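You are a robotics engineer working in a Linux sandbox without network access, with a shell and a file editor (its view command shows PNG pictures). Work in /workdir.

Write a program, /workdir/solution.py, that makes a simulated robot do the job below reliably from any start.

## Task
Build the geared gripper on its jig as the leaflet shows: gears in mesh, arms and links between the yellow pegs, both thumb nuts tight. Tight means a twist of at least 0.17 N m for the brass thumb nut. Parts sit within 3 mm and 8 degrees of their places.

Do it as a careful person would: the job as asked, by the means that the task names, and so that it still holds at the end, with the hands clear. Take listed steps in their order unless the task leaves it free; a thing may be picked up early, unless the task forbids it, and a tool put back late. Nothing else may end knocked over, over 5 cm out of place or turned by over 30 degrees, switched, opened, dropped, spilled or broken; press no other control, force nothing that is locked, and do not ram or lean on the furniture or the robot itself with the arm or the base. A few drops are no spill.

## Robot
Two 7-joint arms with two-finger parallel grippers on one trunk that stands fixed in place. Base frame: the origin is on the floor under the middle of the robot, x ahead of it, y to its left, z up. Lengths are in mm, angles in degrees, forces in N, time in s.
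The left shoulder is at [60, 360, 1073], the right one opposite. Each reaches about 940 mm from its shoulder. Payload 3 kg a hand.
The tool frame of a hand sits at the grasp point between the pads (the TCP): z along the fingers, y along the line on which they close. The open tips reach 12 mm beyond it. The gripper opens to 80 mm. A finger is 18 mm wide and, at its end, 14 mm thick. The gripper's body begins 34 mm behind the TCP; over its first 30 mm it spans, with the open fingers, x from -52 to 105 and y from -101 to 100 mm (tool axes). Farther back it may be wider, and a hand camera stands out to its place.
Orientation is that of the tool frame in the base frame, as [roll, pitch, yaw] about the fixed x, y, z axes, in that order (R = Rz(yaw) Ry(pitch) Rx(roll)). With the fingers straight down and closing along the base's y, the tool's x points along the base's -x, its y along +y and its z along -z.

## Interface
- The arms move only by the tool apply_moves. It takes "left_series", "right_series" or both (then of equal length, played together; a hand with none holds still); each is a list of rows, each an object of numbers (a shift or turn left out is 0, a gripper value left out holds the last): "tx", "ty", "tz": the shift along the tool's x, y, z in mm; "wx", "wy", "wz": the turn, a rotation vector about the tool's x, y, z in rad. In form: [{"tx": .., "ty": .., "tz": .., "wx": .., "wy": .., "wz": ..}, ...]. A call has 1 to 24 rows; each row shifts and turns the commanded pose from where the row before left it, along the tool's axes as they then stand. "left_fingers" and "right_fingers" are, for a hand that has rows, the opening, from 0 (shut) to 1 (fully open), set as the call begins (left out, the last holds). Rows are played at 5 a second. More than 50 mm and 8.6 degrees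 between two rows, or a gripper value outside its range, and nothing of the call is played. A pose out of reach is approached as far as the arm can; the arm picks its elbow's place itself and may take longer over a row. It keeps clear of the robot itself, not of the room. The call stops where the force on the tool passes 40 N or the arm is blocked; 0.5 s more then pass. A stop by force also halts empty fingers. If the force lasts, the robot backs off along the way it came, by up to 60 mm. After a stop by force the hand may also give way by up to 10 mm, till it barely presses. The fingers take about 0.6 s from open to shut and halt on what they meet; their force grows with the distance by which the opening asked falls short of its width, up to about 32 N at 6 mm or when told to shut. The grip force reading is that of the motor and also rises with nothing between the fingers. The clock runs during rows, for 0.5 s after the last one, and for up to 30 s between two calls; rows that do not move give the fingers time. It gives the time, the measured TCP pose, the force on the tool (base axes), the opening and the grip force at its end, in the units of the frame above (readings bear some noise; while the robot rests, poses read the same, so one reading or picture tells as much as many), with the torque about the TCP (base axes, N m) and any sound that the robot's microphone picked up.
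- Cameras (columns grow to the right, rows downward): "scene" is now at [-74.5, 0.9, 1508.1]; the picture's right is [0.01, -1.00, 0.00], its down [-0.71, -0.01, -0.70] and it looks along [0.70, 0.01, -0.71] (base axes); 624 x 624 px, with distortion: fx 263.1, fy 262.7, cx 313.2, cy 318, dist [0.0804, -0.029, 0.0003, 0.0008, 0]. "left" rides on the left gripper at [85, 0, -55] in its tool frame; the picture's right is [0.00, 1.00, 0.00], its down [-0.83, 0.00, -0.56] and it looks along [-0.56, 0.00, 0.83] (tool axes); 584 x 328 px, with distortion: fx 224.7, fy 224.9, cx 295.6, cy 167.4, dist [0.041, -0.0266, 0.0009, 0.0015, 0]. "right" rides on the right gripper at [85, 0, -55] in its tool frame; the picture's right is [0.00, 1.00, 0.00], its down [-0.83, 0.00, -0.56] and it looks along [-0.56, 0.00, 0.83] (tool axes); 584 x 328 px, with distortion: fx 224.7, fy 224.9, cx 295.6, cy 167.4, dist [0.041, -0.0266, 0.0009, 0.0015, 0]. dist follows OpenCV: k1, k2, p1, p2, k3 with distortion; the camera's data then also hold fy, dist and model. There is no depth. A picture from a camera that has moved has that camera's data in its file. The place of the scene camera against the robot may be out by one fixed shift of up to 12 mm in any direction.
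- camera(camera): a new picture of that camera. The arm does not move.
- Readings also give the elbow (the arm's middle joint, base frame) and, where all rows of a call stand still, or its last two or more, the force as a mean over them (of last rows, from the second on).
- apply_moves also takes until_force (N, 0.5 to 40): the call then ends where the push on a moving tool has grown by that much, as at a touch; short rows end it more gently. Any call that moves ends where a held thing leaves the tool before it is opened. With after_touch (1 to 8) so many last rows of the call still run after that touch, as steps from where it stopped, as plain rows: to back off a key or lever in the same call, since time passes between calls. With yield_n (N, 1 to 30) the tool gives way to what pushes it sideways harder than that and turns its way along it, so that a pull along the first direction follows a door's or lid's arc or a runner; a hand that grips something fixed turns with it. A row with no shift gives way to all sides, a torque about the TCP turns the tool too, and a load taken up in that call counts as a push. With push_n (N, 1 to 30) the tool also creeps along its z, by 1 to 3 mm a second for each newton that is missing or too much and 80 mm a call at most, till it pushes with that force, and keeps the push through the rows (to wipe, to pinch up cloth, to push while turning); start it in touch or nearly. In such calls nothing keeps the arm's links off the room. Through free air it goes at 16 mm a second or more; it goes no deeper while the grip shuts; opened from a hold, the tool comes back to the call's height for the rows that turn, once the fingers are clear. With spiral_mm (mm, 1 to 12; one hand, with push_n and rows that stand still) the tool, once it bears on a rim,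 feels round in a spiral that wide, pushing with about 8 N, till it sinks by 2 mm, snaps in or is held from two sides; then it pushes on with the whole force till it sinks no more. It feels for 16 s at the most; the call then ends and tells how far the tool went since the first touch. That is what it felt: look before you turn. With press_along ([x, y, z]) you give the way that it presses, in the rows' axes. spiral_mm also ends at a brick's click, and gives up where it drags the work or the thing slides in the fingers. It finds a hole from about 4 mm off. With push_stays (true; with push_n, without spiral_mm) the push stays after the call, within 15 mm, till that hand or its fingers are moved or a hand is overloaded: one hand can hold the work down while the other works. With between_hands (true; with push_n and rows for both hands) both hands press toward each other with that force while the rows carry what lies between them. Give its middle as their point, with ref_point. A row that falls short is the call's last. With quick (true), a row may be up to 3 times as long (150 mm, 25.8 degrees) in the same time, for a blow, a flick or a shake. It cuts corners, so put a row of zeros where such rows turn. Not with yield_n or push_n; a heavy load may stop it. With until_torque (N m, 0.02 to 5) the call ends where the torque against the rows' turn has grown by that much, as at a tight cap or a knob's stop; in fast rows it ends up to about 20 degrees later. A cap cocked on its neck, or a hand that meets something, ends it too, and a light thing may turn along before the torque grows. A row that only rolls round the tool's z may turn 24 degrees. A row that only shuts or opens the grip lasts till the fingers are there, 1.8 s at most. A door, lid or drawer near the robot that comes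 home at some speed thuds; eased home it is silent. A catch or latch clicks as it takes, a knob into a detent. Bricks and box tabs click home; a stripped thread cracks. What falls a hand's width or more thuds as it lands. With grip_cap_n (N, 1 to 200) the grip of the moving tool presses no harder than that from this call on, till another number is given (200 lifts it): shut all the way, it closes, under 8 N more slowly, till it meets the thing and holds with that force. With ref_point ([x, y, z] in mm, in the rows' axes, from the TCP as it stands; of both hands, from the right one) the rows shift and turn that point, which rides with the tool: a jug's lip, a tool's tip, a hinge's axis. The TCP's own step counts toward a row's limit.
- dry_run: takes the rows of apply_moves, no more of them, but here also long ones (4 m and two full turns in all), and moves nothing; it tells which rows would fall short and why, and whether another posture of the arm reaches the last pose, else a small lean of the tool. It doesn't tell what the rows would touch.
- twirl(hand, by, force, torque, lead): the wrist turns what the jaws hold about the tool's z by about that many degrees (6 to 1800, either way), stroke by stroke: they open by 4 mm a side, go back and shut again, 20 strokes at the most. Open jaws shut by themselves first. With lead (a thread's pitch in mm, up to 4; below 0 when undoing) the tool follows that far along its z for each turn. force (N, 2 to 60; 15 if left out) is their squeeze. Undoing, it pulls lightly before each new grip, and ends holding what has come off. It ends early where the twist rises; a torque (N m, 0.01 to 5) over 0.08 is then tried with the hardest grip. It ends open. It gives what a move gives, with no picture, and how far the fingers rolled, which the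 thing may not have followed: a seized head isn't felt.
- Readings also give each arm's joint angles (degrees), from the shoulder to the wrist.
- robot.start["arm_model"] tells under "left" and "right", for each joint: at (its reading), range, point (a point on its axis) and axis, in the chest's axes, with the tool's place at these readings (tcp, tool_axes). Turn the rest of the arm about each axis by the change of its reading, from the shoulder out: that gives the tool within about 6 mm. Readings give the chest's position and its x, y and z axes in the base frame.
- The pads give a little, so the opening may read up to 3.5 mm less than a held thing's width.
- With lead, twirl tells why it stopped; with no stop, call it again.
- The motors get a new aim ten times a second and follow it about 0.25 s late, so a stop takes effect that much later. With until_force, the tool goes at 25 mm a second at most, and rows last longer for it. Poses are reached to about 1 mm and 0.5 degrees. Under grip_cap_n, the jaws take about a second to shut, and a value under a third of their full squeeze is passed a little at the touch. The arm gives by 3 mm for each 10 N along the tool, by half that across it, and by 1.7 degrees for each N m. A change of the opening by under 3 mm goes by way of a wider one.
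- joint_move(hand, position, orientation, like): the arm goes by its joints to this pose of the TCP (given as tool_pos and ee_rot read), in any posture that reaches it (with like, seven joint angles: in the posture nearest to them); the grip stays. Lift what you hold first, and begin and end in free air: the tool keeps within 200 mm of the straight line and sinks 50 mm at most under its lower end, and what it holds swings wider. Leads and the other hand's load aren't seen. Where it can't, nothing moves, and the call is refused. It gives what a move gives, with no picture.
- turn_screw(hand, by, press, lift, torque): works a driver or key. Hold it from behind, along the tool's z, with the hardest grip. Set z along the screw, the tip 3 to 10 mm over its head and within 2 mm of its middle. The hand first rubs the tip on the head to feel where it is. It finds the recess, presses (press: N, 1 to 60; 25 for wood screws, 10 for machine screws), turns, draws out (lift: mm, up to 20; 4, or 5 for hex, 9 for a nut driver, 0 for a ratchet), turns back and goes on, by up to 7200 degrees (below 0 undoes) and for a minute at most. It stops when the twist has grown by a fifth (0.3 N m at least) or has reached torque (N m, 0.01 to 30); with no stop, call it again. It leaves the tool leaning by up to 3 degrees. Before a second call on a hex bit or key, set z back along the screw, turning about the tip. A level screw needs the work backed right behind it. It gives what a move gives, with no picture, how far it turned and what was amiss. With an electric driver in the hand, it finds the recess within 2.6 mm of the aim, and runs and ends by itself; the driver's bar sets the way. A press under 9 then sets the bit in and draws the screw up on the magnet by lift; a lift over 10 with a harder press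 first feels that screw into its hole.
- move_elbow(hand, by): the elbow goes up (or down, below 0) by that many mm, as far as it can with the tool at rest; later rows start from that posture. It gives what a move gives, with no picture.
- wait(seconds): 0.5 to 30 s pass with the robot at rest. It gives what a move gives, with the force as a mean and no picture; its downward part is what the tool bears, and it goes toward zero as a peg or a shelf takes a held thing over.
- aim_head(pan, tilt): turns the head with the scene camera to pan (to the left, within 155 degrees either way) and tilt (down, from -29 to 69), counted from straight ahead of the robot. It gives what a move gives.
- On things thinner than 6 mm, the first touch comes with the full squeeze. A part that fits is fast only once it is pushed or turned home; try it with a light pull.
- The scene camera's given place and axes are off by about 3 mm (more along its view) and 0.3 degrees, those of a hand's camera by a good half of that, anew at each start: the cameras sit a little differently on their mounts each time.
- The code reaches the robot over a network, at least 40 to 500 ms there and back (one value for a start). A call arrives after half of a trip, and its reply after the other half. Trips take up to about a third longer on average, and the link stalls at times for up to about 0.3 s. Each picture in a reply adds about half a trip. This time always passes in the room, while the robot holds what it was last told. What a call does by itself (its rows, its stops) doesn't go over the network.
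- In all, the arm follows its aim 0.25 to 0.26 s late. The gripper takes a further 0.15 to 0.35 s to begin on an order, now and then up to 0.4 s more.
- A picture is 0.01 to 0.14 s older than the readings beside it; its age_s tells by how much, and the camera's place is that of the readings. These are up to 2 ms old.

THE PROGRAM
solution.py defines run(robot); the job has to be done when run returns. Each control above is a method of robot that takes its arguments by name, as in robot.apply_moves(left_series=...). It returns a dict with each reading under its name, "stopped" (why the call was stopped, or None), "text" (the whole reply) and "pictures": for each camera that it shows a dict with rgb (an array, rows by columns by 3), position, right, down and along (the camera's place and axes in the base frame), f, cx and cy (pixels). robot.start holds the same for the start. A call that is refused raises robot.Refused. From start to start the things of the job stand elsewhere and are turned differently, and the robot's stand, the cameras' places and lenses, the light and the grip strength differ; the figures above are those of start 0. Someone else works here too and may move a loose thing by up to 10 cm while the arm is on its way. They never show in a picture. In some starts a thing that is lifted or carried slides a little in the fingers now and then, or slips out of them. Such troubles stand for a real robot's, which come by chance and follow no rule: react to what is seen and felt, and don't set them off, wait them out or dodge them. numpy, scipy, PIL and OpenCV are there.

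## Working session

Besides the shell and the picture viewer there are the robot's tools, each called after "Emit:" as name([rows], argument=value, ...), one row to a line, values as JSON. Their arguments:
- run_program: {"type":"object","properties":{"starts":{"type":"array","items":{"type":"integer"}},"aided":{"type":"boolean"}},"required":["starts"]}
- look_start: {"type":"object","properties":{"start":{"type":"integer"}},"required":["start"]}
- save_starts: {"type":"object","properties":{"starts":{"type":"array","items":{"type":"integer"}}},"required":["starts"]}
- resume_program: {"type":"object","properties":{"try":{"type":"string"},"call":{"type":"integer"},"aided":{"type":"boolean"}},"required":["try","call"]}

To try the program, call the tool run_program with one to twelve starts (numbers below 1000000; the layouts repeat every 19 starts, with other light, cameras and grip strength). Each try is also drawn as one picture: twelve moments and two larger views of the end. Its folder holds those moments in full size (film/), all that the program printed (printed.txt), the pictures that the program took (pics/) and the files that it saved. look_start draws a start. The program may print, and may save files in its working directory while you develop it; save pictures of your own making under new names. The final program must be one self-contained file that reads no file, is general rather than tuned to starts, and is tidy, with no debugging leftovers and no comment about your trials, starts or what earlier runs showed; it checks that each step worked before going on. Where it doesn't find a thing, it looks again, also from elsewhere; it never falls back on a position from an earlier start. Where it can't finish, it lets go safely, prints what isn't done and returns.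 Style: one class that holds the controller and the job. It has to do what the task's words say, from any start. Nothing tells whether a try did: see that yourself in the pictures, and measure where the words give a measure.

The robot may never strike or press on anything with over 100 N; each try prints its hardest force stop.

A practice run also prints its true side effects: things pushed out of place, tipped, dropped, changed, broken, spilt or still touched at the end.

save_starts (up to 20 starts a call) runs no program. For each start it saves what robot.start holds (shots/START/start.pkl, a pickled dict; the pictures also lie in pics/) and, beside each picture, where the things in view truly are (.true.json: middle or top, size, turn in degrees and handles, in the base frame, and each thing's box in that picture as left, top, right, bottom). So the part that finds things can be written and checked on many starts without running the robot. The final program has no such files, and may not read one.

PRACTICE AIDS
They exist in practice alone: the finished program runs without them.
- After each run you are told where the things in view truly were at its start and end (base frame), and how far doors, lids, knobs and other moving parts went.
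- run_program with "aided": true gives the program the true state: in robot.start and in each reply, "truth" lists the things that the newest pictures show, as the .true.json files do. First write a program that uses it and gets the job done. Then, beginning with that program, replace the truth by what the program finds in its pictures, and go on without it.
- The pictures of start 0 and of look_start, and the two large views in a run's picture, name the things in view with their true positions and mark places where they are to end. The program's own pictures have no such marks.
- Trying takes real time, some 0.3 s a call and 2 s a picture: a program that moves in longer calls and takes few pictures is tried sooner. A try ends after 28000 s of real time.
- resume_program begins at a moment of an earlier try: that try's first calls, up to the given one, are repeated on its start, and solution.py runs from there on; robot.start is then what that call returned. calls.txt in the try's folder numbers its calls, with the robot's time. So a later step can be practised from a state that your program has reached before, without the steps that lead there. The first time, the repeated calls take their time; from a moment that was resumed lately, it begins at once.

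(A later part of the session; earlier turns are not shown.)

```bash
cd /workdir; cat src/a_shapes.py src/b_vision.py | sed -n 421,640p
```

```text
    ray = view.pose[:3, :3] @ [*ray.ravel(), 1]
    return view.pose[:3, 3] + ray * (height - view.pose[2, 3]) / min(ray[2], -0.01)


def grown(mask, pixels):
    return cv2.dilate(mask.astype(np.uint8), np.ones((2 * pixels + 1,) * 2, np.uint8)) > 0


def patches(mask):
    """The connected patches of a mask, largest first, each with its middle pixel."""
    mask = cv2.morphologyEx(mask.astype(np.uint8), cv2.MORPH_OPEN, np.ones((3, 3), np.uint8))
    _, labels, stats, middles = cv2.connectedComponentsWithStats(mask)
    return [(labels == number, middles[number]) for number in np.argsort(-stats[1:, 4])[:12] + 1
            if stats[number, 4] >= 40]


def in_sight(view, item, others=()):
    """The share of a thing that the view shows, and how much of that has the thing's colour."""
    plain = Record(**{**vars(view), "centre": view.centre + 150})
    whole = paint([item], partial(project, plain), np.add(view.rgb.shape[:2], 300), lambda *_: 1)
    shown = paint([item, *others, *view.occluders], partial(project, view), view.rgb.shape[:2],
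                  lambda owner, *_: owner is item) > 0
    colours = {solid.colour for solid in item.shape} & set(view.masks)
    coloured = np.any([view.masks[name] for name in colours | ({"grey"} if "white" in colours else set())], 0)
    return np.array([shown.sum() / max(whole.sum(), 1), coloured[shown].sum() / max(shown.sum(), 1)])


def misfit(view, item, region):
    """How much of the colour spread in a region of the picture the faces of a thing leave unexplained."""
    def face(_, solid, height):
        top = height > moved(item.pose, at_height(solid.outline, solid.high))[:, 2].max() - 0.01
        return 1 + 2 * [other.colour for other in item.shape].index(solid.colour) + top

    faces = paint([item], partial(project, view), region.shape, face)[region]
    colours = view.rgb[region]
    spread = sum(colours[faces == number].var(0).sum() * np.mean(faces == number) for number in np.unique(faces))
    return spread / colours.var(0).sum()


def on_table(view, patch, explained):
    patch, explained, table = (np.pad(mask, 8) for mask in (patch, explained, view.masks["table"]))
    around = grown(patch, 8) & ~grown(patch, 4) & ~explained
    return table[around].sum() > 0.5 * around.sum()


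def recognise(view, patch, centre, kinds, height, others):
    """The part that best explains a patch of colour, or None."""
    tries, first = [], np.clip(5 * view.focal[0] // norm(centre - view.pose[:3, 3]), 7, 12)
    for kind in kinds:
        for pose, score in search(view, [thing(kind, frame())], height, centre, 33, SYMMETRY.get(kind, 360)):
            for other in [frame(), *LOOKALIKES.get(kind, [])] if score > 0.4 else []:
                found, quality = fit([view], [thing(kind, pose @ other)], others, spans=(first, 7, 4, 2, 2))
                if quality > SURE[kind]:
                    tries.append((quality, thing(kind, found)))
    tries = [item for quality, item in tries if quality > max(entry[0] for entry in tries) - 0.2]
    explained = outline_mask(view, others + view.occluders)
    region = grown(patch | outline_mask(view, tries), 2) & ~explained
    best = min(tries, key=lambda item: misfit(view, item, region), default=None)
    if best and np.all(in_sight(view, best, others) > (0.75, 0.45)):
        outline = outline_mask(view, [best])
        return best if on_table(view, outline, explained) and patch.sum() < 2.5 * outline.sum() else None
    return None


def stains(view, kinds, height, others):
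    """Unexplained patches on the table in the colour of these kinds, each with its place and the kinds it may be."""
    explained, found = grown(outline_mask(view, others + view.occluders), 2), []
    for patch, pixel in patches(view.masks[SHAPES[kinds[0]][0].colour] & ~explained):
        centre = ground_point(view, pixel, height + THICKNESS / 2)
        distance = norm(centre - view.pose[:3, 3])
        area = patch.sum() * (distance / view.focal[0]) ** 2
        likely = [kind for kind in kinds if 0.4 * footprint(kind) < area < 20000]
        if likely and distance < 420 and on_table(view, patch, explained):
            found.append((patch, centre, likely))
    return found


def detect(view, height, others):
    """The parts that lie level on the table, besides the things that are known."""
    found = []
    for colour in dict.fromkeys(SHAPES[kind][0].colour for kind in PARTS):
        kinds = [kind for kind in PARTS if SHAPES[kind][0].colour == colour]
        for stain in stains(view, kinds, height, others + found):
            found += filter(None, [recognise(view, *stain, height, others + found)])
    return found


def stray_masks(view, kind, others, ground):
    """Where a view leaves room for this part, and where it shows the part's colour on nothing that is known."""
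    colours = {solid.colour for solid in SHAPES[kind]} & set(CONTRASTS)
    coloured = np.any([view.masks[{"black": "dark", "brass": "brassy"}.get(colour, colour)] for colour in colours], 0)
    colours |= {"pink": {"red"}, "white": {"steel"}, "brass": {"yellow", "green"}}.get(SHAPES[kind][0].colour, set())
    known = paint(others, partial(project, view), coloured.shape, lambda _, solid, __: solid.colour in colours)
    hidden, before_ground = outline_mask(view, view.occluders), np.zeros(coloured.shape, bool)
    pixels = project(view, ground).astype(int)[:, ::-1]
    before_ground[tuple(pixels[np.all((pixels >= 0) & (pixels < coloured.shape), 1)].T)] = True
    return coloured | hidden, coloured & grown(before_ground, 5) & ~grown(known > 0, 2) & ~grown(hidden, 4)


def surface(kind):
    """Points on the coloured faces of a part, counted from its middle."""
    points = []
    for solid in [solid for solid in SHAPES[kind] if solid.colour != "steel"]:
        grid = product(*[np.arange(low, high, 3) for low, high in zip(solid.outline.min(0), solid.outline.max(0))])
        inside = [point for point in grid if cv2.pointPolygonTest(solid.outline.astype(np.float32), point, False) > 0]
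        points += [at_height(np.vstack([inside, solid.points]), z) for z in (solid.low, solid.high)]
    return np.vstack(points) - middle(thing(kind, frame()))


def evolve(views, masks, kind, lump, roll):
    """Poses of a part's middle, rolled about so far either way, that fit the masks round a lump; best first."""
    random, gaps, wanted = np.random.default_rng(0), [], []
    points = random.permutation(surface(kind))[:200]
    for view, (allowed, fresh) in zip(views, masks):
        pixels = random.permutation(np.argwhere(fresh)[:, ::-1]).astype(np.float32)
        wanted.append(pixels[KDTree(project(view, lump)).query(pixels)[0] < 8][:50])
        gaps.append(ndimage.distance_transform_edt(~allowed).clip(0, 8))

    def mismatch(values):
        turns = Rotation.from_euler("xyz", values[:, :2:-1], degrees=True).as_matrix()
        total = np.maximum(np.hypot(values[:, 4], np.abs(values[:, 5]) - roll) - 55, 0)
        for view, gap, pixels in zip(views, gaps, wanted):
            drawn = project(view, points @ turns.transpose(0, 2, 1) + values[:, None, :3]).astype(np.float32)
            squares = (np.sum(drawn ** 2, 2, keepdims=True) - 2 * drawn @ pixels.T).min(1) + np.sum(pixels ** 2, 1)
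            total += sample(gap, drawn, 1).mean(1) + np.sqrt(squares.clip(0, 144)).sum(1) / max(len(pixels), 1)
        return total

    best = np.array([[*lump.mean(0), 10 * number, 0, roll * (-1) ** number] for number in range(36)])
    for spread in np.geomspace(1.5, 0.1, 20):
        steps = random.normal(size=(len(best), 16, 6)) * (5, 5, 4, 15, 15, 15) * (np.arange(16) > 0)[:, None]
        values = best[:, None] + spread * steps
        costs = mismatch(values.reshape(-1, 6)).reshape(len(best), -1)
        best = values[np.arange(len(best)), costs.argmin(1)]
    return [frame(*values) for values in best[np.argsort(costs.min(1))]]


def find_stray(views, kind, others, space, inside, ground):
    """A part that may lie askew, at the inside points of a grid and seen against the ground points; or None."""
    masks, home = [stray_masks(view, kind, others, ground) for view in views], frame(*-middle(thing(kind, frame())))
    votes = [sample(0.6 * allowed + 0.4 * fresh, project(view, space)) for view, (allowed, fresh) in zip(views, masks)]
    labels = ndimage.label(np.mean(votes, 0) * inside > 0.83)[0]
    sizes = np.bincount(labels.ravel())[1:]
    rolls, share = ((0, 180, 90), 0.6) if kind == "nut" else ((0, 90), 0.85)
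    best, most = None, share * SURE[kind]
    for label, roll in product([label + 1 for label in np.argsort(-sizes)[:3] if sizes[label] > 10], rolls):
        guesses = []
        for guess in evolve(views, masks, kind, space[labels == label], roll):
            if not any(near(guess, other, 1.5, 4) for other in guesses):
                guesses += [guess @ home @ other @ inv(home) for other in [frame(), *LOOKALIKES.get(kind, [])]]
        for guess in guesses[:16]:
            pose, quality = fit(views, [thing(kind, guess @ home)], others, (5, 5, 5, 10, 10, 10), guess, (5, 3, 2, 2))
            quality *= 0.9 if askew(thing(kind, pose)) else 1
            if quality > most and np.mean([fresh[outline_mask(view, [thing(kind, pose)])].sum()
                                           for view, (_, fresh) in zip(views, masks)]) > 0.2 * footprint(kind):
                best, most = thing(kind, pose), quality
        if most > 0.8:
            break
    return place_collar(views, best, ground[0, 2]) if best and kind == "nut" else best


def place_collar(views, nut, table):
    """The nut or the nut turned over: its disc fits both, but its collar is brass and can't be inside the table."""
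    flipped = thing("nut", nut.pose @ frame(z=19.5, roll=180))
    if askew(nut):
        return max(nut, flipped, key=lambda item: sum(np.sum(view.masks["brassy"][outline_mask(view, [item])] - 0.5)
                                                      for view in views))
    return flipped if bottom(nut) < table - 2.2 else nut


def spot_jig(view):
    """The jig, found by its red plate, whose size in the picture also tells its height; or None."""
    plate = cv2.contourArea(SHAPES["jig"][1].outline.astype(np.float32))
    for patch, _ in patches(view.masks["red"])[:4]:
        corners = hull(np.argwhere(patch)[:, ::-1])
        below = np.array([ground_point(view, pixel, view.pose[2, 3] - 100)[:2] for pixel in corners], np.float32)
        height = view.pose[2, 3] - 100 * np.sqrt(plate / max(cv2.contourArea(below), 1))
        if not 80 < view.pose[2, 3] - height < 500:
            continue
        centre = ground_point(view, corners.mean(0), height)
        for guess, score in search(view, [thing("jig", frame())], height, centre, 60, count=1):
            pose, quality = fit([view], [thing("jig", guess)], (), (30, 30, 30, 30, 0, 0), spans=(6, 4, 2))
            if score > 0.35 and quality > 0.7:
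                return thing("jig", pose)
    return None


def adjust_camera(views, guesses, jig):
    """The correction of the camera's pose that makes views of the jig agree.

    Sets the views right, and also gives the jig's pose and the share of its edges that fit.
    """
    reported, values = [view.pose for view in views], np.zeros(9)

    def jig_pose(trial):
        return jig @ frame(*trial[6:8], 0, trial[8])

    def errors(trial):
        for view, pose in zip(views, reported):
            view.pose = pose @ frame(*trial[:6])
        return np.concatenate([edge_errors(view, found, jig_pose(trial) @ inv(guess))
                               for view, found, guess in zip(views, edges, guesses)])

    for tolerance in (5, 0.4, 0.4):
        edges = [trace(view, [thing("jig", guess)], (), 2) for view, guess in zip(views, guesses)]
        values = solve(errors, values, (10, 10, 10, 1, 1, 1, 30, 30, 30), tolerance)
        quality = np.sum(np.abs(errors(values)) < 0.8) / sum(found[3] for found in edges)
        guesses = [jig_pose(values)] * len(views)
    return frame(*values[:6]), jig_pose(values), quality
```

```bash
cd /workdir; cat src/c_space.py
```

```text
# ---------------------------------------------------------------- room for the hands

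SIDES = {"left": 1, "right": -1}
# The widest opening; how far the fingertips, and the part of the pads that grips, are beyond the TCP.
OPEN, TIP, PAD = 80.0, 12.0, 8.0
TOOL = np.diag([-1.0, 1, -1, 1])
CAMERA = frame(-85, 0, 55, yaw=90, roll=145.79)
# Boxes round the gripper's body, its camera and the wrist: x, y and z ranges in the hand's frame.
BODY = [(-20, 20, -101, 101, 34, 50), (-31, 31, -101, 101, 50, 105), (20, 52, -18, 18, 42, 80),
        (-110, -20, -22, 22, 48, 80), (-45, 45, -45, 45, 105, 170)]
# From roomy to tight: the gap between an open finger and the part, the margin round the hand, the cost.
ROOM = (6.0, 4.0, 0), (4.0, 2.5, 1), (3.0, 1.2, 3), (2.0, 0.5, 7)
# Where a hand looks over its side of the table: ahead of the jig, aside of it, above the table, turned outward.
LOOKOUTS = (-90, 110, 170, 0), (20, 130, 170, 0), (20, 270, 170, 0), (-90, 270, 170, 0), (-40, 470, 280, -30)
CELL, UNSEEN, WALL, LEAFLET_LEAN = 4, 200.0, 1000.0, 0.3


def shoulder(hand):
    return np.array([60.0, 360.0 * SIDES[hand], 1073.0])


def bearing(hand, pose):
    x, y, _ = pose[:3, 3] - shoulder(hand)
    return np.degrees(np.arctan2(y, x))


def swing(hand, pose):
    """How far the last joint is from the middle of its range."""
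    return wrap(heading(pose) - bearing(hand, pose) + 45 * SIDES[hand])


def in_reach(hand, pose):
    to_shoulder = shoulder(hand) - moved(pose, (0, 0, 207))
    along = to_shoulder @ pose[:3, 2]
    stretch = np.hypot(along, norm(to_shoulder - along * pose[:3, 2]) - 88)
    return stretch < 712 and lean(pose) < 59 and abs(swing(hand, pose)) < 152


def drawn_in(hand, pose):
    """The pose, drawn toward the shoulder until it is well within reach."""
    offset = pose[:2, 3] - shoulder(hand)[:2]
    return frame(*offset * min(0, 780 / norm(offset) - 1)) @ pose


def way(hand, start, end, pace, turn=8.0):
    """Poses from start to end, at most pace and turn apart, turning the way that the wrist can."""
    ends = np.array([[*pose[:3, 3], swing(hand, pose) + bearing(hand, pose) - 45 * SIDES[hand],
                      *Rotation.from_matrix(pose[:3, :3]).as_euler("xyz", degrees=True)[1::-1]]
                     for pose in (start, end)])
    *shift, yaw, pitch, roll = np.abs(ends[1] - ends[0])
    steps = int(np.ceil(max(norm(shift) / pace, np.hypot(yaw + roll, pitch) / turn, 1)))
    return [frame(*values) for values in np.linspace(*ends, steps + 1)]


def row(start, end):
    step = TOOL @ inv(start) @ end @ TOOL
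    values = *step[:3, 3], *Rotation.from_matrix(step[:3, :3]).as_rotvec()
    return dict(zip(("tx", "ty", "tz", "wx", "wy", "wz"), map(float, values)))


def skin(limits, margin, below, spacing):
    """Points on the bottom and the sides of a box that is grown by the margins."""
    x0, x1, y0, y1, z0, z1 = limits
    ranges = (x0 - margin, x1 + margin), (y0 - margin, y1 + margin), (z0 - below, z1)
    grid = np.stack(np.meshgrid(*[np.linspace(a, b, int((b - a) / spacing) + 2) for a, b in ranges], indexing="ij"), -1)
    return np.vstack([face.reshape(-1, 3) for face in (grid[0], grid[-1], grid[:, 0], grid[:, -1], grid[:, :, 0])])


@lru_cache(maxsize=256)
def hand_points(width, opening, margin):
    """The skin of a hand whose fingers sweep from the opening to the width."""
    points = [skin(limits, margin + 2, 3, 9) for limits in BODY]
    for outer, low, high in FINGER:
        side = skin((-9, 9, width / 2 + margin, opening / 2 + outer, low, high), margin, 0.7, 3 if low < 0 else 6)
        points += [side, side * (1, -1, 1)]
    return np.vstack(points).astype(np.float32)


def clearance(relief, points):
    """How far the lowest of the points is above the relief."""
    columns, rows = np.rint(points[:, :2] - relief.origin).astype(int).T
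    heights = relief.heights[rows.clip(0, relief.heights.shape[0] - 1), columns.clip(0, relief.heights.shape[1] - 1)]
    return np.min(points[:, 2] - heights)


def stance(relief, hand, pose, grasp, most_lift=0.0, rooms=ROOM):
    """The cheapest way to open the hand at a pose, or up to most_lift above it; None if there is no room."""
    best = None
    for gap, margin, cost in rooms if in_reach(hand, pose) else ():
        if best is None or cost < best.cost:
            opening = min(grasp.span + 2 * gap, OPEN)
            lift = max(0.0, -clearance(relief, moved(pose, hand_points(grasp.width, opening, margin))))
            if lift <= most_lift and (best is None or cost + lift < best.cost):
                best = Record(cost=cost + lift, pose=raised(pose, lift), lift=lift, opening=opening)
    return best


def make_chart(jig):
    """A map of how high things may stand above the table; it starts out unseen."""
    x, y, z = jig.pose[:3, 3]
    ground = np.stack(np.meshgrid(x + np.arange(-340, 340, CELL), y + np.arange(-640, 640, CELL)), -1)
    return Record(ground=ground, table=z - JIG_HEIGHT, jig=moved(jig.pose, (125, 0, 0)),
                  heights=np.full(ground.shape[:2], UNSEEN), covered=np.zeros(ground.shape[:2], bool))


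def cells(chart, points):
    return (points[..., :2] - chart.ground[0, 0]) / CELL


def carve(chart, view, known):
    """Lowers the chart wherever the view looks through to the table, and notes what known things cover."""
    hidden = grown(outline_mask(view, view.occluders), 4)
    table = (~grown(~view.masks["lit table"], 1) & ~hidden).astype(np.uint8)
    _, labels, stats, _ = cv2.connectedComponentsWithStats(table)
    if not table.any() or stats[1:, 4].max() < 8000:
        return
    table = labels == stats[1:, 4].argmax() + 1
    covered = grown(outline_mask(view, known), 6) & ~hidden
    beside = grown(paint(known, partial(cells, chart), chart.heights.shape, lambda *_: 1), 4)
    chart.covered |= beside & (sample(covered, project(view, at_height(chart.ground, chart.table))) > 0.5)
    for height in (0, 5, *range(10, int(UNSEEN), 10)):
        pixels = project(view, at_height(chart.ground, chart.table + height))
        clear = sample(table | (covered & (height >= 40)), pixels) > 0.9
        chart.heights[clear & (chart.heights > height)] = height


def make_relief(chart, things):
    """The chart at 1 mm, with the air before the table, the wall, the leaning leaflet and the known things."""
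    heights, (x, y) = chart.heights.copy(), np.moveaxis(chart.ground, -1, 0)
    bare = heights == 0
    if bare.any():
        top = cv2.fillConvexPoly(np.zeros(bare.shape, np.uint8), hull(np.argwhere(bare)[:, ::-1]).astype(np.int32), 1)
        heights[(top > 0) & chart.covered] = 0
        fronts = np.where(bare, x, np.inf).min(1, keepdims=True)
        front = np.median(fronts[np.isfinite(fronts)])
        heights[x < np.where(fronts < front + 50, fronts, front - 60)] = 0
    blocked = np.cumsum((heights > 20) & (x > chart.jig[0] - 20), 1) > 0
    feet = np.where(bare & ~blocked, x, chart.jig[0]).max(1)
    aside = y[:, 0] - chart.jig[1]
    foot = np.percentile(feet[np.abs(aside) < 180], 70)
    heights[(heights >= UNSEEN) & (x > chart.jig[0])] = WALL
    heights = cv2.dilate(heights, np.ones((3, 3)))
    for side in (side * aside for side in (1, -1)):
        edge = side[(feet > foot + 30) & (side > 150)].min(initial=250)
        behind = ((0 <= side) & (side < edge + CELL))[:, None] & (x >= foot - 2 * CELL)
        heights[behind] = np.maximum(x[behind] - foot + CELL, 0) / LEAFLET_LEAN
    heights = cv2.resize(heights + chart.table, None, fx=CELL, fy=CELL, interpolation=cv2.INTER_NEAREST)
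    origin = chart.ground[0, 0] - (CELL - 1) / 2
    tops = paint(things, lambda points: points[..., :2] - origin, heights.shape, lambda _, __, height: height)
    return Record(origin=origin, heights=np.maximum(heights, tops))


def elbow_room(chart, relief, height):
    """A function that tells how far points are from anything higher than this, or zero if off the table."""
    low = relief.heights[::CELL, ::CELL] < chart.table + height
    room = ndimage.distance_transform_edt(low) * CELL * ~grown((chart.heights > 0) & ~chart.covered, 3)
    return lambda points: sample(room, cells(chart, points), 0, cv2.INTER_NEAREST)


def grasp_at(pose, width, cost=0.0, shift=0.0, roll=0.0, spare=0.0):
    """A hand's pose in the frame of the part that it holds.

    The open hand may stand shifted or rolled against that, and shove or tip the part as it shuts.
    It may also stand higher by what there is to spare.
    """
    return Record(pose=pose, width=width, cost=cost, spare=spare, span=width + 2 * abs(shift) + abs(roll) / 4,
                  skew=frame(0, shift, -PAD, roll=roll) @ frame(z=PAD))


def hand_at(x, y, tips, yaw, pitch):
    return frame(x, y, tips + 6 * abs(np.sin(np.radians(pitch))), yaw, pitch) @ frame(z=TIP)


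def grasps(x, y, yaws, width, cost=0.0, tips=2.5, pitches=(0, -10, 10, -20, 20)):
    """The grasps on one place of a part that are fit for mounting it; the first heading is the better one."""
    return [grasp_at(hand_at(x, y, tips, yaw, pitch), width, cost + 2 * number + abs(pitch) / 3)
            for number, yaw in enumerate(yaws) for pitch in pitches]


def jaw_grasps(side):
    slant = -JAW_SLANT * side
    return sum([grasps(*polar(along, slant), (slant, slant + 180), 15.2, cost)
                for along, cost in ((17.75, 0), (9, 2), (27, 2))], [])


GRASPS = {
    "gear arm": grasps(33, 0, [0], 13.2) + grasps(42, 0, [0], 13.2, 2),
    "link": grasps(41, 0, [0], 13.4) + grasps(44, 0, [0], 13.4, 1),
    "pinion": grasps(0, 0, [22.5], 11.1, tips=13),
    "left jaw": jaw_grasps(1),
    "right jaw": jaw_grasps(-1),
    "cover": sum([grasps(x, 0, (0, 180), 59.2, cost) for x, cost in ((-10, 0), (5, 1), (-22, 2))], []),
    "nut": grasps(0, 0, [0], 25.0, tips=7.5, pitches=[0]),
}


def jaw_pinches(side):
    slant, on_block = -JAW_SLANT * side, ((0, 13.0, 0), (90, 21.8, 0), (90 - 22 * side, 25.0, 8))
    return [(*polar(along, slant), [slant], 15.2, 2.5, 4, 0) for along in (3, 18, 32)] \
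        + [(50, -17.3 * side, [-21.2 * side], 12.6, 2.5, 4, 3)] \
        + [(72, -27.7 * side, [yaw], width, 10, 16, cost) for yaw, width, cost in on_block]


# Where a part can be pinched just to fetch it: place, headings, width, lowest and highest fingertips, cost.
BY_PIN = ARM, 0, range(0, 180, 15), 5.2, 10, 14, 6
PINCHES = {
    "gear arm": [(33, 0, [0], 13.2, 2.5, 4, 0), (42, 0, [0], 13.2, 2.5, 4, 0),
                 (0, 0, [-37.5, -7.5, 22.5], 45.0, 2.5, 4, 0), BY_PIN],
    "link": [(along, 0, [0], 13.4, 2.5, 4, 0) for along in (3, 22, 41)] + [BY_PIN],
    "pinion": [(0, 0, [7.5, 22.5, 37.5], 11.5, 11, 20, 0)],
    "left jaw": jaw_pinches(1),
    "right jaw": jaw_pinches(-1),
    "cover": [(x, 0, [0], 59.2, 2.5, 4, 0) for x in (-36, -18, 0, 18, 34)],
    "nut": [(0, 0, [0], 25.0, 2.5, 11, 0)],
}


@lru_cache(maxsize=None)
def pinches(kind):
    """All the grasps that serve to fetch a part from a tight spot, cheapest first."""
    found = []
    for x, y, yaws, width, low, high, cost in PINCHES[kind]:
        shifts = np.array([0, -0.5, 0.5, -1, 1]) * ((OPEN - width) / 2 - 4)
        for yaw, pitch, roll, shift in product(yaws, range(-45, 46, 15), range(-15, 16, 5), shifts):
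            slope = abs(np.sin(np.radians(roll)))
            lever = abs(polar(1, yaw) @ (middle(thing(kind, frame()))[:2] - (x, y)))
            price = cost + abs(pitch) / 4 + abs(roll) / 2 + abs(shift) * (0.25 + lever / 100)
            tips = low + (width / 2 + 6) * slope
            spare = high - tips - (width / 2 + abs(shift)) * slope
            for flip in (0, 180)[:1 if kind in SYMMETRY else 2] if spare >= 0 and roll * shift <= 0 else ():
                found.append(grasp_at(hand_at(x, y, tips, yaw + flip, pitch), width, price, shift, roll, spare))
    return sorted(found, key=lambda grasp: grasp.cost)


# At what height a round part is gripped across however it lies, and from how far off its axis.
ACROSS = {"pinion": (21, 105), "nut": (9.75, 180)}


@lru_cache(maxsize=None)
def rescues(kind):
    """The grasps on a part that leans, lies on something or is on its side; the fingers may reach below it."""
    found = []
    for x, y, yaws, width, low, high, cost in PINCHES[kind]:
        if kind in ACROSS:
            height, most = ACROSS[kind]
            return [grasp_at(frame(x, y, height, yaw, pitch) @ frame(z=PAD - 3), width, spare=8)
                    for yaw, pitch in product(yaws, range(-most, most + 1, 15))]
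        for yaw, flip, pitch in product(yaws, (0, 180), range(-90, 91, 15)):
            price = cost + abs(pitch) / 6
            if abs(pitch) > 45:
                pose = frame(x, y, high + 6, yaw + flip, pitch) @ frame(z=PAD - 3)
                found.append(grasp_at(pose, width, price, spare=5))
                continue
            for roll in range(-30, 31, 10) if width < 30 else (-8, 0, 8):
                tips = low - 1 - width / 2 * abs(np.sin(np.radians(roll))) if low < THICKNESS else low + 3
                found.append(grasp_at(hand_at(x, y, tips, yaw + flip, pitch), width, price + abs(roll) / 3,
                                      0, roll, min(high - low + 1, high - tips + 1)))
                for side, across, spare in (90, THICKNESS, 5), (-90, THICKNESS, 5), (180, width, 2):
                    pose = frame(x, y, THICKNESS / 2, yaw + flip, 0, side) @ frame(pitch=pitch) @ frame(z=PAD)
                    if high < THICKNESS and width < 20:
                        found.append(grasp_at(pose, across, price + 22 + abs(roll) / 3, 0, roll, spare))
    return sorted(found, key=lambda grasp: grasp.cost)


# Where a fingertip can press on a part to draw it along: place, height, how far beside the place it
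# may rest, and by how much it may come down short of that and feel its way there.
PRESSES = {"gear arm": (5, 0, 8, (0, 12), [0]), "link": (20, 0, 8, (0, 6), [0]), "pinion": (0, 0, 8, [15], [0]),
           "left jaw": (34, -11, 8, (0, 6), [0]), "right jaw": (34, 11, 8, (0, 6), [0]),
           "cover": (0, 0, 8, (0, 20), [0]), "nut": (0, 0, 15, [0], (0, 3, 6, 9))}


@lru_cache(maxsize=None)
def presses(kind):
    """Poses of the wide open hand that have one fingertip on the part, cheapest first."""
    x, y, top, asides, shorts = PRESSES[kind]
    found = []
    for yaw, pitch, roll, aside, short, side in product(range(0, SYMMETRY.get(kind, 360), 7), range(-30, 31, 15),
                                                        (0, 5)[:1 + (top > 10)], asides, shorts, (1, -1)):
        tip = hand_at(x, y, top - 1, yaw, pitch) @ frame(-5 * np.sign(pitch), side * aside, -TIP)
        pose = tip @ frame(roll=-side * roll) @ frame(0, side * (OPEN + FINGER[0][0]) / 2, TIP)
        found.append(grasp_at(pose, OPEN, (abs(pitch) + roll + aside) / 4 + short))
        found[-1].skew = inv(pose) @ frame(*polar(side * short, yaw + 90)) @ pose
    return sorted(found, key=lambda grasp: grasp.cost)


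def laying(kind, grasp):
    """The grasp, on a level part in its place, that lays a part held like this on the table as level as can be."""
    options = []
    for pitch, roll in product(range(-55, 56, 5), range(-20, 21, 5)):
        tilt = frame(pitch=pitch, roll=roll)
        part = thing(kind, tilt @ inv(grasp.pose))
        drop = max(0, bottom(part) + 0.3 - moved(tilt, hand_points(0, grasp.width + 12, 1.2))[:, 2].min())
        level = frame(*middle(part)[:2], bottom(part) - drop, heading(part.pose))
        level = level @ frame(*-middle(thing(kind, frame()))[:2])
        options.append(grasp_at(inv(level) @ tilt, grasp.width, lean(part.pose) + 1.5 * drop))
    return min(options, key=lambda option: option.cost)


def alike(kind, pose):
    """The poses in which a part is the same as in this one."""
    return [pose @ frame(yaw=turn) for turn in range(0, 360, SYMMETRY.get(kind, 360))]


def best_stance(relief, hand, kind, pose, grasp, most_lift=0.0, like=None):
    """The cheapest stance for a grasp on a part at this pose, heading away from the shoulder or like another pose."""
    def price(option):
        if like is None:
            aside = abs(wrap(heading(option.pose) - bearing(hand, option.pose)))
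            return option.cost + aside / 100 + abs(option.pose[2, 1]) * 10
        return option.cost + abs(wrap(heading(option.pose) - heading(like))) / 10

    options = [stance(relief, hand, twin @ grasp.pose @ grasp.skew, grasp, most_lift + grasp.spare)
               for twin in alike(kind, pose)]
    return min(filter(None, options), default=None, key=price)


def holds(relief, kind, pose, grasps, most_lift=0.0):
    """The cheapest ways to have a hand on a part at this pose, cheapest first."""
    found = []
    for grasp, hand in product(grasps, SIDES):
        if len(found) >= 8 and grasp.cost > min(hold.cost for hold in found) + 12:
            continue
        option = best_stance(relief, hand, kind, pose, grasp, most_lift)
        if option:
            found.append(Record(hand=hand, grasp=grasp, stance=option, cost=option.cost + grasp.cost))
    return sorted(found, key=lambda hold: hold.cost)
```

```bash
cd /workdir; sed -n 1,400p src/d_job.py
```

```text
# ---------------------------------------------------------------- the job


def seat(kind, place, z=0.0, yaw=0.0, entry=18.3, wiggle=0.6):
    """A part's place in the jig's frame; entry is how far above it the part first meets a pin."""
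    return Record(kind=kind, pose=frame(*place, z, yaw), entry=entry, wiggle=wiggle)


# In the order of the leaflet.
SEATS = {
    "left gear arm": seat("gear arm", GEAR_PIN, yaw=ARM_ANGLE),
    "right gear arm": seat("gear arm", np.multiply(GEAR_PIN, (1, -1)), yaw=-ARM_ANGLE, wiggle=1.5),
    "pinion": seat("pinion", PINION_PIN, entry=14, wiggle=3),
    "left link": seat("link", LINK_PIN, yaw=ARM_ANGLE),
    "right link": seat("link", np.multiply(LINK_PIN, (1, -1)), yaw=-ARM_ANGLE),
    "left jaw": seat("left jaw", polar(ARM, ARM_ANGLE) + GEAR_PIN, THICKNESS, entry=12),
    "right jaw": seat("right jaw", (polar(ARM, ARM_ANGLE) + GEAR_PIN) * (1, -1), THICKNESS, entry=12),
    "cover": seat("cover", (0, 0), COVER_SEAT, entry=17.7),
    "front nut": seat("nut", STUDS[0], COVER_SEAT + THICKNESS, entry=9.2),
    "rear nut": seat("nut", STUDS[1], COVER_SEAT + THICKNESS, entry=9.2),
}
HOVER, MOST_DROP, DRAG_COST = 55.0, 3.6, 9.0
PITCH, THREAD = 1.0, 6.2
# Where a part is tried that does not slip over its pins: shift, its direction, and share of the wiggle.
PROBES = [(0, 0, 0)] * 2 + [(0.6, 150 * k, (1, 0, -1)[k % 3]) for k in range(6)] \
    + [(1.1, 30 + 150 * k, (0, 1.5, -1.5)[k % 3]) for k in range(9)]
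# A held part may sink, or pivot about the pads.
SINK, SLIDE, PADS = (0, 0, 5, 0, 0, 0), (0, 0, 5, 0, 15, 0), frame(z=-PAD)


def is_tight(twists):
    """Judges a nut by the noisy readings since it got snug; a weak grip slips round it before they get high."""
    return max(twists, default=0) >= 0.26 or len(twists) > 21 and np.mean(sorted(twists)[-3:]) >= 0.185


class Builder:
    """Works with one hand at a time while the other is parked. A setback raises RuntimeError."""

    def __init__(self, robot):
        self.robot, self.state = robot, robot.start
        self.hand = "right"
        self.correction = {hand: np.eye(4) for hand in SIDES}
        hands = {hand: camera_pose(robot.start["pictures"][hand]) @ inv(CAMERA) for hand in SIDES}
        self.bias = {hand: pose[:3, 3] - self.read("tool_pos", hand) for hand, pose in hands.items()}
        self.aim, self.readings, self.setbacks = self.pose(), 1, 0
        self.jig = self.chart = self.held = None
        self.loose, self.lost, self.misses = [], [], []
        self.mounted, self.turns, self.done = {}, {}, set()
        self.trim = {hand: np.zeros(3) for hand in SIDES}

    # ------------------------------------------------------------ moving

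    def read(self, name, hand=None):
        return np.array(self.state[f"{hand or self.hand}_{name}"], float)

    def pose(self):
        return frame(*self.read("tool_pos") + self.bias[self.hand], *self.read("ee_rot")[::-1]) @ TOOL

    def play(self, rows, opening=None, **options):
        """Plays rows; tells whether they ran to their end."""
        if opening is not None:
            options[self.hand + "_fingers"] = min(opening / OPEN, 1.0)
        for first in range(0, len(rows), 24):
            self.state = self.robot.apply_moves(**{self.hand + "_series": rows[first:first + 24]}, **options)
            if self.held and self.read("gripper_width") < self.held.width - 4:
                self.lost.append(thing(self.held.kind, self.pose() @ self.held.offset))
                self.held, self.aim = None, self.pose()
                raise RuntimeError(f"the {self.lost[-1].kind} slipped out of the fingers")
            if self.state["stopped"]:
                return False
        return True

    def follow(self, poses, rest=0, **options):
        """Moves through poses. The joints stick, so after short moves the aim is known as a mean of readings."""
        ended = self.play([row(start, end) for start, end in zip(poses, poses[1:])] + [{}] * rest, **options)
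        reached = self.pose()
        asked = poses[-1] if ended else min(poses, key=lambda pose: norm((pose - reached)[:3, 3]))
        steady = (ended or "until_force" in options) and near(poses[0], asked, 25, 5) and near(asked, reached, 3, 2)
        self.readings = min(self.readings + 1, 8) if steady else 1
        self.aim = between(asked, reached, 1 / self.readings)
        return ended

    def go(self, target, rest=0, **options):
        """Moves straight through free air."""
        for _ in range(3):
            if not self.follow(way(self.hand, self.aim, target, 25 if self.held else 45), rest, **options):
                reason = self.state["stopped"]
                self.play([{}])
                raise RuntimeError(f"the {self.hand} hand was stopped: {reason}")
            if near(self.pose(), target, 5, 3):
                return
        raise RuntimeError(f"the {self.hand} hand falls short of {target[:3, 3].round()}")

    def travel(self, target, **options):
        """Goes up, across by the shortest way that is clear, and down."""
        start, relief = self.pose(), self.relief()
        lowest = max(start[2, 3], target[2, 3], self.chart.table + 65)
        detours = sorted(product((0, 20, 50, 100, 170), (0, 40, 80, 130)), key=sum)
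        over_all = max(0, self.chart.table + 240 - lowest), 80
        for margin, (lift, back) in [*product((5.0, 0.5), detours), (None, over_all)]:
            ends = [raised(pose, lowest + lift - pose[2, 3]) for pose in (start, target)]
            route = [ends[0], frame(-back) @ ends[0], frame(-back) @ ends[1], ends[1]]
            if margin is None or self.is_clear(relief, route, margin):
                break
        for stop, following in zip(route, [*route[1:], target]):
            if not near(stop, self.pose(), 3, 2) and not near(stop, following, 3, 2):
                self.go(stop)
        self.go(target, rest=2, **options)

    def is_clear(self, relief, route, margin):
        points = hand_points(0, round(float(self.read("gripper_width"))), margin)
        load = rim(thing(self.held.kind, self.held.offset)) if self.held else np.zeros((1, 3))
        return all(clearance(relief, moved(pose, points)) > margin and clearance(relief, moved(pose, load)) > margin
                   for start, end in zip(route, route[1:]) for pose in way(self.hand, start, end, 12))

    def lower(self, target, pace, force):
        """Moves gently, until it meets this force; tells whether it got there."""
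        return self.follow(way(self.hand, self.aim, target, pace), until_force=force)

    def settle(self, target, pace):
        """Comes down on the target in stages, which steady the aim."""
        start = self.aim
        return all(self.lower(between(start, target, share), pace, 6) for share in (0.4, 0.7, 0.88, 1))

    def release(self, opening):
        self.held = None
        self.play([{}], opening=opening)

    def park(self):
        rest = frame(420, 470 * SIDES[self.hand], max(1000, self.chart.table + 260 if self.chart else 0))
        (self.travel if self.chart else self.go)(rest, opening=OPEN)
        self.state = self.robot.move_elbow(hand=self.hand, by=150)

    def use(self, hand):
        if hand != self.hand:
            self.park()
            self.hand = hand
            self.aim, self.readings = self.pose(), 1

    # ------------------------------------------------------------ seeing

    def assembly(self, without=None):
        return [self.jig] + [thing(SEATS[name].kind, self.jig.pose @ pose)
                             for name, pose in self.mounted.items() if name != without]

    def stock(self, kind):
        return [part for part in self.loose if part.kind == kind]

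    def relief(self, without=()):
        parts = [part for part in self.loose if id(part) not in map(id, without)]
        return make_relief(self.chart, self.assembly() + parts)

    def look(self):
        picture = self.robot.camera(camera=self.hand)["pictures"][self.hand]
        camera = camera_pose(picture)
        hand = camera @ inv(CAMERA)
        view = make_view(picture, camera @ self.correction[self.hand],
                         [Record(shape=fingers(self.read("gripper_width")), pose=hand)])
        view.hand = hand
        return view

    def load(self, view):
        return [thing(self.held.kind, view.hand @ self.held.offset)] if self.held else []

    def find_jig(self):
        start = self.pose()
        for y in (None, 0, -200, 200, 400):
            if y is not None:
                self.go(frame(560, y, start[2, 3]), rest=2)
            self.jig = spot_jig(self.look())
            if self.jig:
                return
        raise RuntimeError("the jig is not to be seen")

    def locate_jig(self, view, freedom=FLAT, without=None):
        """Follows the jig, which is not fixed to the table; a part that is not yet seated is left out."""
        things, others = self.assembly(without), self.load(view)
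        if without:
            others += [thing(SEATS[without].kind, raised(self.seat(without), lift)) for lift in (0, 3, 6)]
        pose, quality = fit([view], things, others, freedom)
        if quality < SURE["jig"]:
            guesses = search(view, things, self.jig.pose[2, 3], middle(self.jig), 120)
            pose, quality = max((fit([view], carried(things, guess), others, freedom, spans=(9, 5, 3, 2))
                                 for guess, _ in guesses), key=lambda result: result[1])
        if quality < SURE["jig"] * (0.7 if near(pose, self.jig.pose, 2.5, 1) else 1):
            raise RuntimeError("the jig is not where it was")
        self.jig = thing("jig", pose)

    def station(self, turn, height, back, place=None):
        """A pose from which the hand's camera looks at a place on the table, or at the jig."""
        centre = frame(*(self.jig.pose[:2, 3] if place is None else place[:2]), self.jig.pose[2, 3] + height)
        return drawn_in(self.hand, centre @ frame(yaw=bearing(self.hand, centre) + turn) @ frame(-back))

    def feel_height(self):
        """Touches a bare spot of the jig's plate with the shut fingers."""
        for height in (130, 90):
            self.go(drawn_in(self.hand, raised(self.jig.pose, height)), rest=2)
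            self.locate_jig(self.look(), (30, 30, 30, 30, 0, 0))
        spot = self.jig.pose @ frame(-20, 48 * SIDES[self.hand], TIP + 35)
        self.go(spot, opening=0)
        if self.lower(raised(spot, -60), 2, 3):
            raise RuntimeError("the fingers do not meet the jig")
        self.jig.pose[2, 3] = self.pose()[2, 3] - TIP
        self.go(raised(self.aim, 70))
        self.chart = make_chart(self.jig)

    def calibrate(self):
        """Finds how the hand's camera sits on its mount, from several views of the jig."""
        x, y, z = self.jig.pose[:3, 3]
        stations = [self.station(*where) for where in ((0, 150, 30), (-55, 92, 10), (0, 62, 0), (55, 92, 10))]
        views, poses = [], []
        for station in stations + [frame(x - 55, y + 110 * SIDES[self.hand], z + 150)]:
            self.go(drawn_in(self.hand, station), rest=2, opening=OPEN)
            views.append(self.look())
            self.locate_jig(views[-1], (30, 30, 10, 30, 0, 0))
            poses.append(self.jig.pose.copy())
            self.jig.pose[2, 3] = z
        self.correction[self.hand], self.jig.pose, quality = adjust_camera(views, poses, self.jig.pose)
        if quality < 0.6:
            self.correction[self.hand] = np.eye(4)
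            raise RuntimeError("the views of the jig do not agree")
        for view in views:
            carve(self.chart, view, [self.jig])

    def scan(self, anew=None):
        """Brings the list of loose parts and the chart up to date with what the hand sees."""
        view = self.look()
        if in_sight(view, self.jig)[0] > 0.8 and fit([view], self.assembly(), self.load(view), spans=[3])[1] < 0.3:
            with suppress(RuntimeError):
                self.locate_jig(view)
        view.occluders += self.load(view)
        fixed, known, doubtful = self.assembly(), [], []
        for part in self.loose:
            others = fixed + [other for other in self.loose if other is not part]
            shown, coloured = in_sight(view, part, others)
            part.fresh = False
            if shown < 0.75 and part is not anew or norm(middle(part) - view.pose[:3, 3]) > 380:
                known.append(part)
                continue
            pose, quality = fit([view], [part], others)
            if quality > SURE[part.kind] and shown > 0.5:
                part.pose, part.fresh = pose, part is anew
                (doubtful if part is anew else known).append(part)
            elif coloured > 0.45 and part is not anew:
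                doubtful.append(part)
        found = detect(view, self.chart.table, fixed + known)
        for part in found:
            part.fresh = norm(middle(part) - view.pose[:3, 3]) < 230
        self.loose = known + found + [part for part in doubtful
                                      if all(norm(middle(part) - middle(new)) > 25 for new in found)]
        carve(self.chart, view, fixed + self.loose)

    def check(self, part):
        """Looks afresh for a part below the hand; one that does not show counts as lost."""
        count = len(self.stock(part.kind))
        self.scan(anew=part)
        self.lost += [part] * (len(self.stock(part.kind)) < count)

    def lookouts(self, hand, turn=0):
        """The poses from which a hand looks over its side of the table."""
        side, (x, y, _) = SIDES[hand], middle(self.jig)
        return [drawn_in(hand, frame(x + ahead, y + side * aside, self.chart.table + height, side * yaw + turn))
                for ahead, aside, height, yaw in LOOKOUTS]

    def survey(self, wanted=None, turn=0):
        """Looks over the hand's side of the table, until a part of the wanted kind is known."""
        for pose in self.lookouts(self.hand, turn):
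            if not self.stock(wanted):
                self.travel(pose, opening=OPEN)
                self.scan()

    def track_down(self, kind):
        """Hunts for a part wherever its colour shows on the table on nothing that is known; gives it, or None."""
        tried = []
        for hand in sorted(SIDES, key=lambda other: other != self.hand):
            self.use(hand)
            for pose in self.lookouts(hand):
                self.travel(pose, opening=OPEN)
                for _, place, _ in stains(self.look(), [kind], self.chart.table, self.assembly() + self.loose):
                    if all(norm(place - other) > 50 for other in tried) and (part := self.hunt(kind, place)):
                        return part
                    tried.append(place)
        return None

    def hunt(self, kind, place):
        """Looks from three sides for a part near this place that may lie askew; gives it, or None."""
        relief, table, views = self.relief(), self.chart.table, []
        for turn, height, back in (0, 92, 10), (-60, 80, 45), (60, 80, 45):
            turn += 12 * (0, 1, -1)[self.setbacks % 3]
            stations = [frame(-more) @ self.station(turn, height + more, back, place) for more in range(0, 141, 20)]
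            for pose in [pose for pose in stations if self.is_clear(relief, [pose, pose], 5)][:1]:
                self.travel(pose, opening=OPEN)
                views.append(self.look())
        if len(views) < 2:
            return None
        across = np.arange(-105, 106, 3)
        space = np.stack(np.meshgrid(place[0] + across, place[1] + across, table + np.arange(3, 66, 3)), -1)
        bare = make_relief(self.chart, []).heights[::CELL, ::CELL] < table + 45
        inside = sample(~grown(~bare, 6), cells(self.chart, space))
        return find_stray(views, kind, self.assembly() + self.loose, space, inside,
                          at_height(self.chart.ground[bare], table))

    def seek(self, kind):
        """Sees to lost parts, then looks about until a part of this kind is known to lie on the table."""
        self.retrieve()
        for turn in (0, 35, -35):
            for hand in sorted(SIDES, key=lambda other: other != self.hand):
                if not self.stock(kind):
                    self.use(hand)
                    self.survey(kind, turn)
            if not self.stock(kind):
                self.lost.append(thing(kind, self.jig.pose))
                self.retrieve()
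        if not self.stock(kind):
            raise RuntimeError(f"no {kind} is to be seen")

    def retrieve(self):
        """Finds each lost part, gets it flat on the table, and looks whether it knocked anything off the jig."""
        for _ in range(8):
            if not self.lost:
                return
            part = self.hunt(self.lost[-1].kind, middle(self.lost[-1])) or self.track_down(self.lost[-1].kind)
            if part and (lean(part.pose) > 4 or self.perch(part) > 2):
                self.lost[-1] = part
                self.rescue(part)
                continue
            self.lost.pop()
            if part:
                self.loose.append(self.lying(part.kind, part.pose))
                if self.mounted and not self.lost:
                    self.travel(self.station(0, 110, 40), opening=OPEN)
                    self.inspect()
        raise RuntimeError("a part that fell does not come to lie flat")

    def rescue(self, part):
        """Lays a lost part down anew, or draws it off what it leans on."""
        takes = self.takes(part, rescues(part.kind))
        if lean(part.pose) > 35:
            for take in takes:
                take.cost += laying(part.kind, take.grasp).cost / (1 if part.kind in ACROSS else 3)
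        elif all(take.cost > DRAG_COST for take in takes) and bottom(part) < self.chart.table + 3:
            takes += self.drags(part)
        if not takes:
            raise RuntimeError(f"no hand has room to take the {part.kind} from where it fell")
        take = min(takes, key=lambda take: take.cost + lean(take.stance.pose) / 10)
        self.use(take.hand)
        self.travel(raised(take.stance.pose, HOVER), opening=take.stance.opening)
        if take.drag is None:
            self.grip(take)
            self.lost.pop()
            self.put_down(doubt=True)
        else:
            self.drag(take)

    def lying(self, kind, pose):
        """A part that lies flat on the table below this pose."""
        return thing(kind, frame(*pose[:2, 3], self.chart.table, heading(pose)))

    def perch(self, part):
        """How much higher a part's middle is than if it lay flat on the table."""
        return middle(part)[2] - self.chart.table - THICKNESS / 2

    # ------------------------------------------------------------ planning

    def seat(self, name):
        """Where a part is to go, as its mounted neighbours lie."""
        pose, mounted = SEATS[name].pose, {other: self.mounted.get(other, SEATS[other].pose) for other in SEATS}
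        if name == "right gear arm":
            pose = pose @ frame(yaw=np.clip(ARM_ANGLE - heading(mounted["left gear arm"]), -0.7, 0.7))
        elif name == "pinion":
            pose = pose @ frame(yaw=-1.5 * (heading(mounted["right gear arm"]) + ARM_ANGLE))
        elif name.endswith("link"):
            pose = frame(*pose[:3, 3], heading(mounted[name.replace("link", "gear arm")]))
        elif name.endswith("jaw"):
            side = name.split()[0]
            first, second = (complex(*moved(mounted[f"{side} {part}"], (ARM, 0, 0))[:2])
                             for part in ("gear arm", "link"))
            span = complex(JAW_SPAN[0], JAW_SPAN[1] * SIDES[side])
            centre = (first + second) / 2
            pose = (frame(centre.real, centre.imag, THICKNESS, np.angle((second - first) / span, deg=True))
                    @ frame(-span.real / 2, -span.imag / 2))
        return self.jig.pose @ pose

    def takes(self, part, grasps, without=()):
        """The ways to take a part from where it lies, cheapest first."""
        found = holds(self.relief([part, *without]), part.kind, part.pose, grasps)
        for take in found:
            take.part, take.onward, take.drag = part, None, None
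            if take.stance.lift:
                lift = frame(*take.stance.lift * take.stance.pose[2, :3])
                take.grasp = grasp_at(take.grasp.pose @ lift, take.grasp.width)
            away = norm((take.stance.pose - self.pose())[:2, 3]) / 100 \
                + abs(wrap(heading(take.stance.pose) - heading(self.pose()))) / 30
            take.cost += 1.5 if take.hand != self.hand else min(away, 1.0)
            take.cost += 6 * sum(near(take.stance.pose, miss, 6, 8) for miss in self.misses)
        return sorted(found, key=lambda take: take.cost)

    def fetches(self, part, without=()):
        """The ways to get a part away from where it lies: by a pinch, else by drawing it along."""
        found = self.takes(part, pinches(part.kind), without)
```

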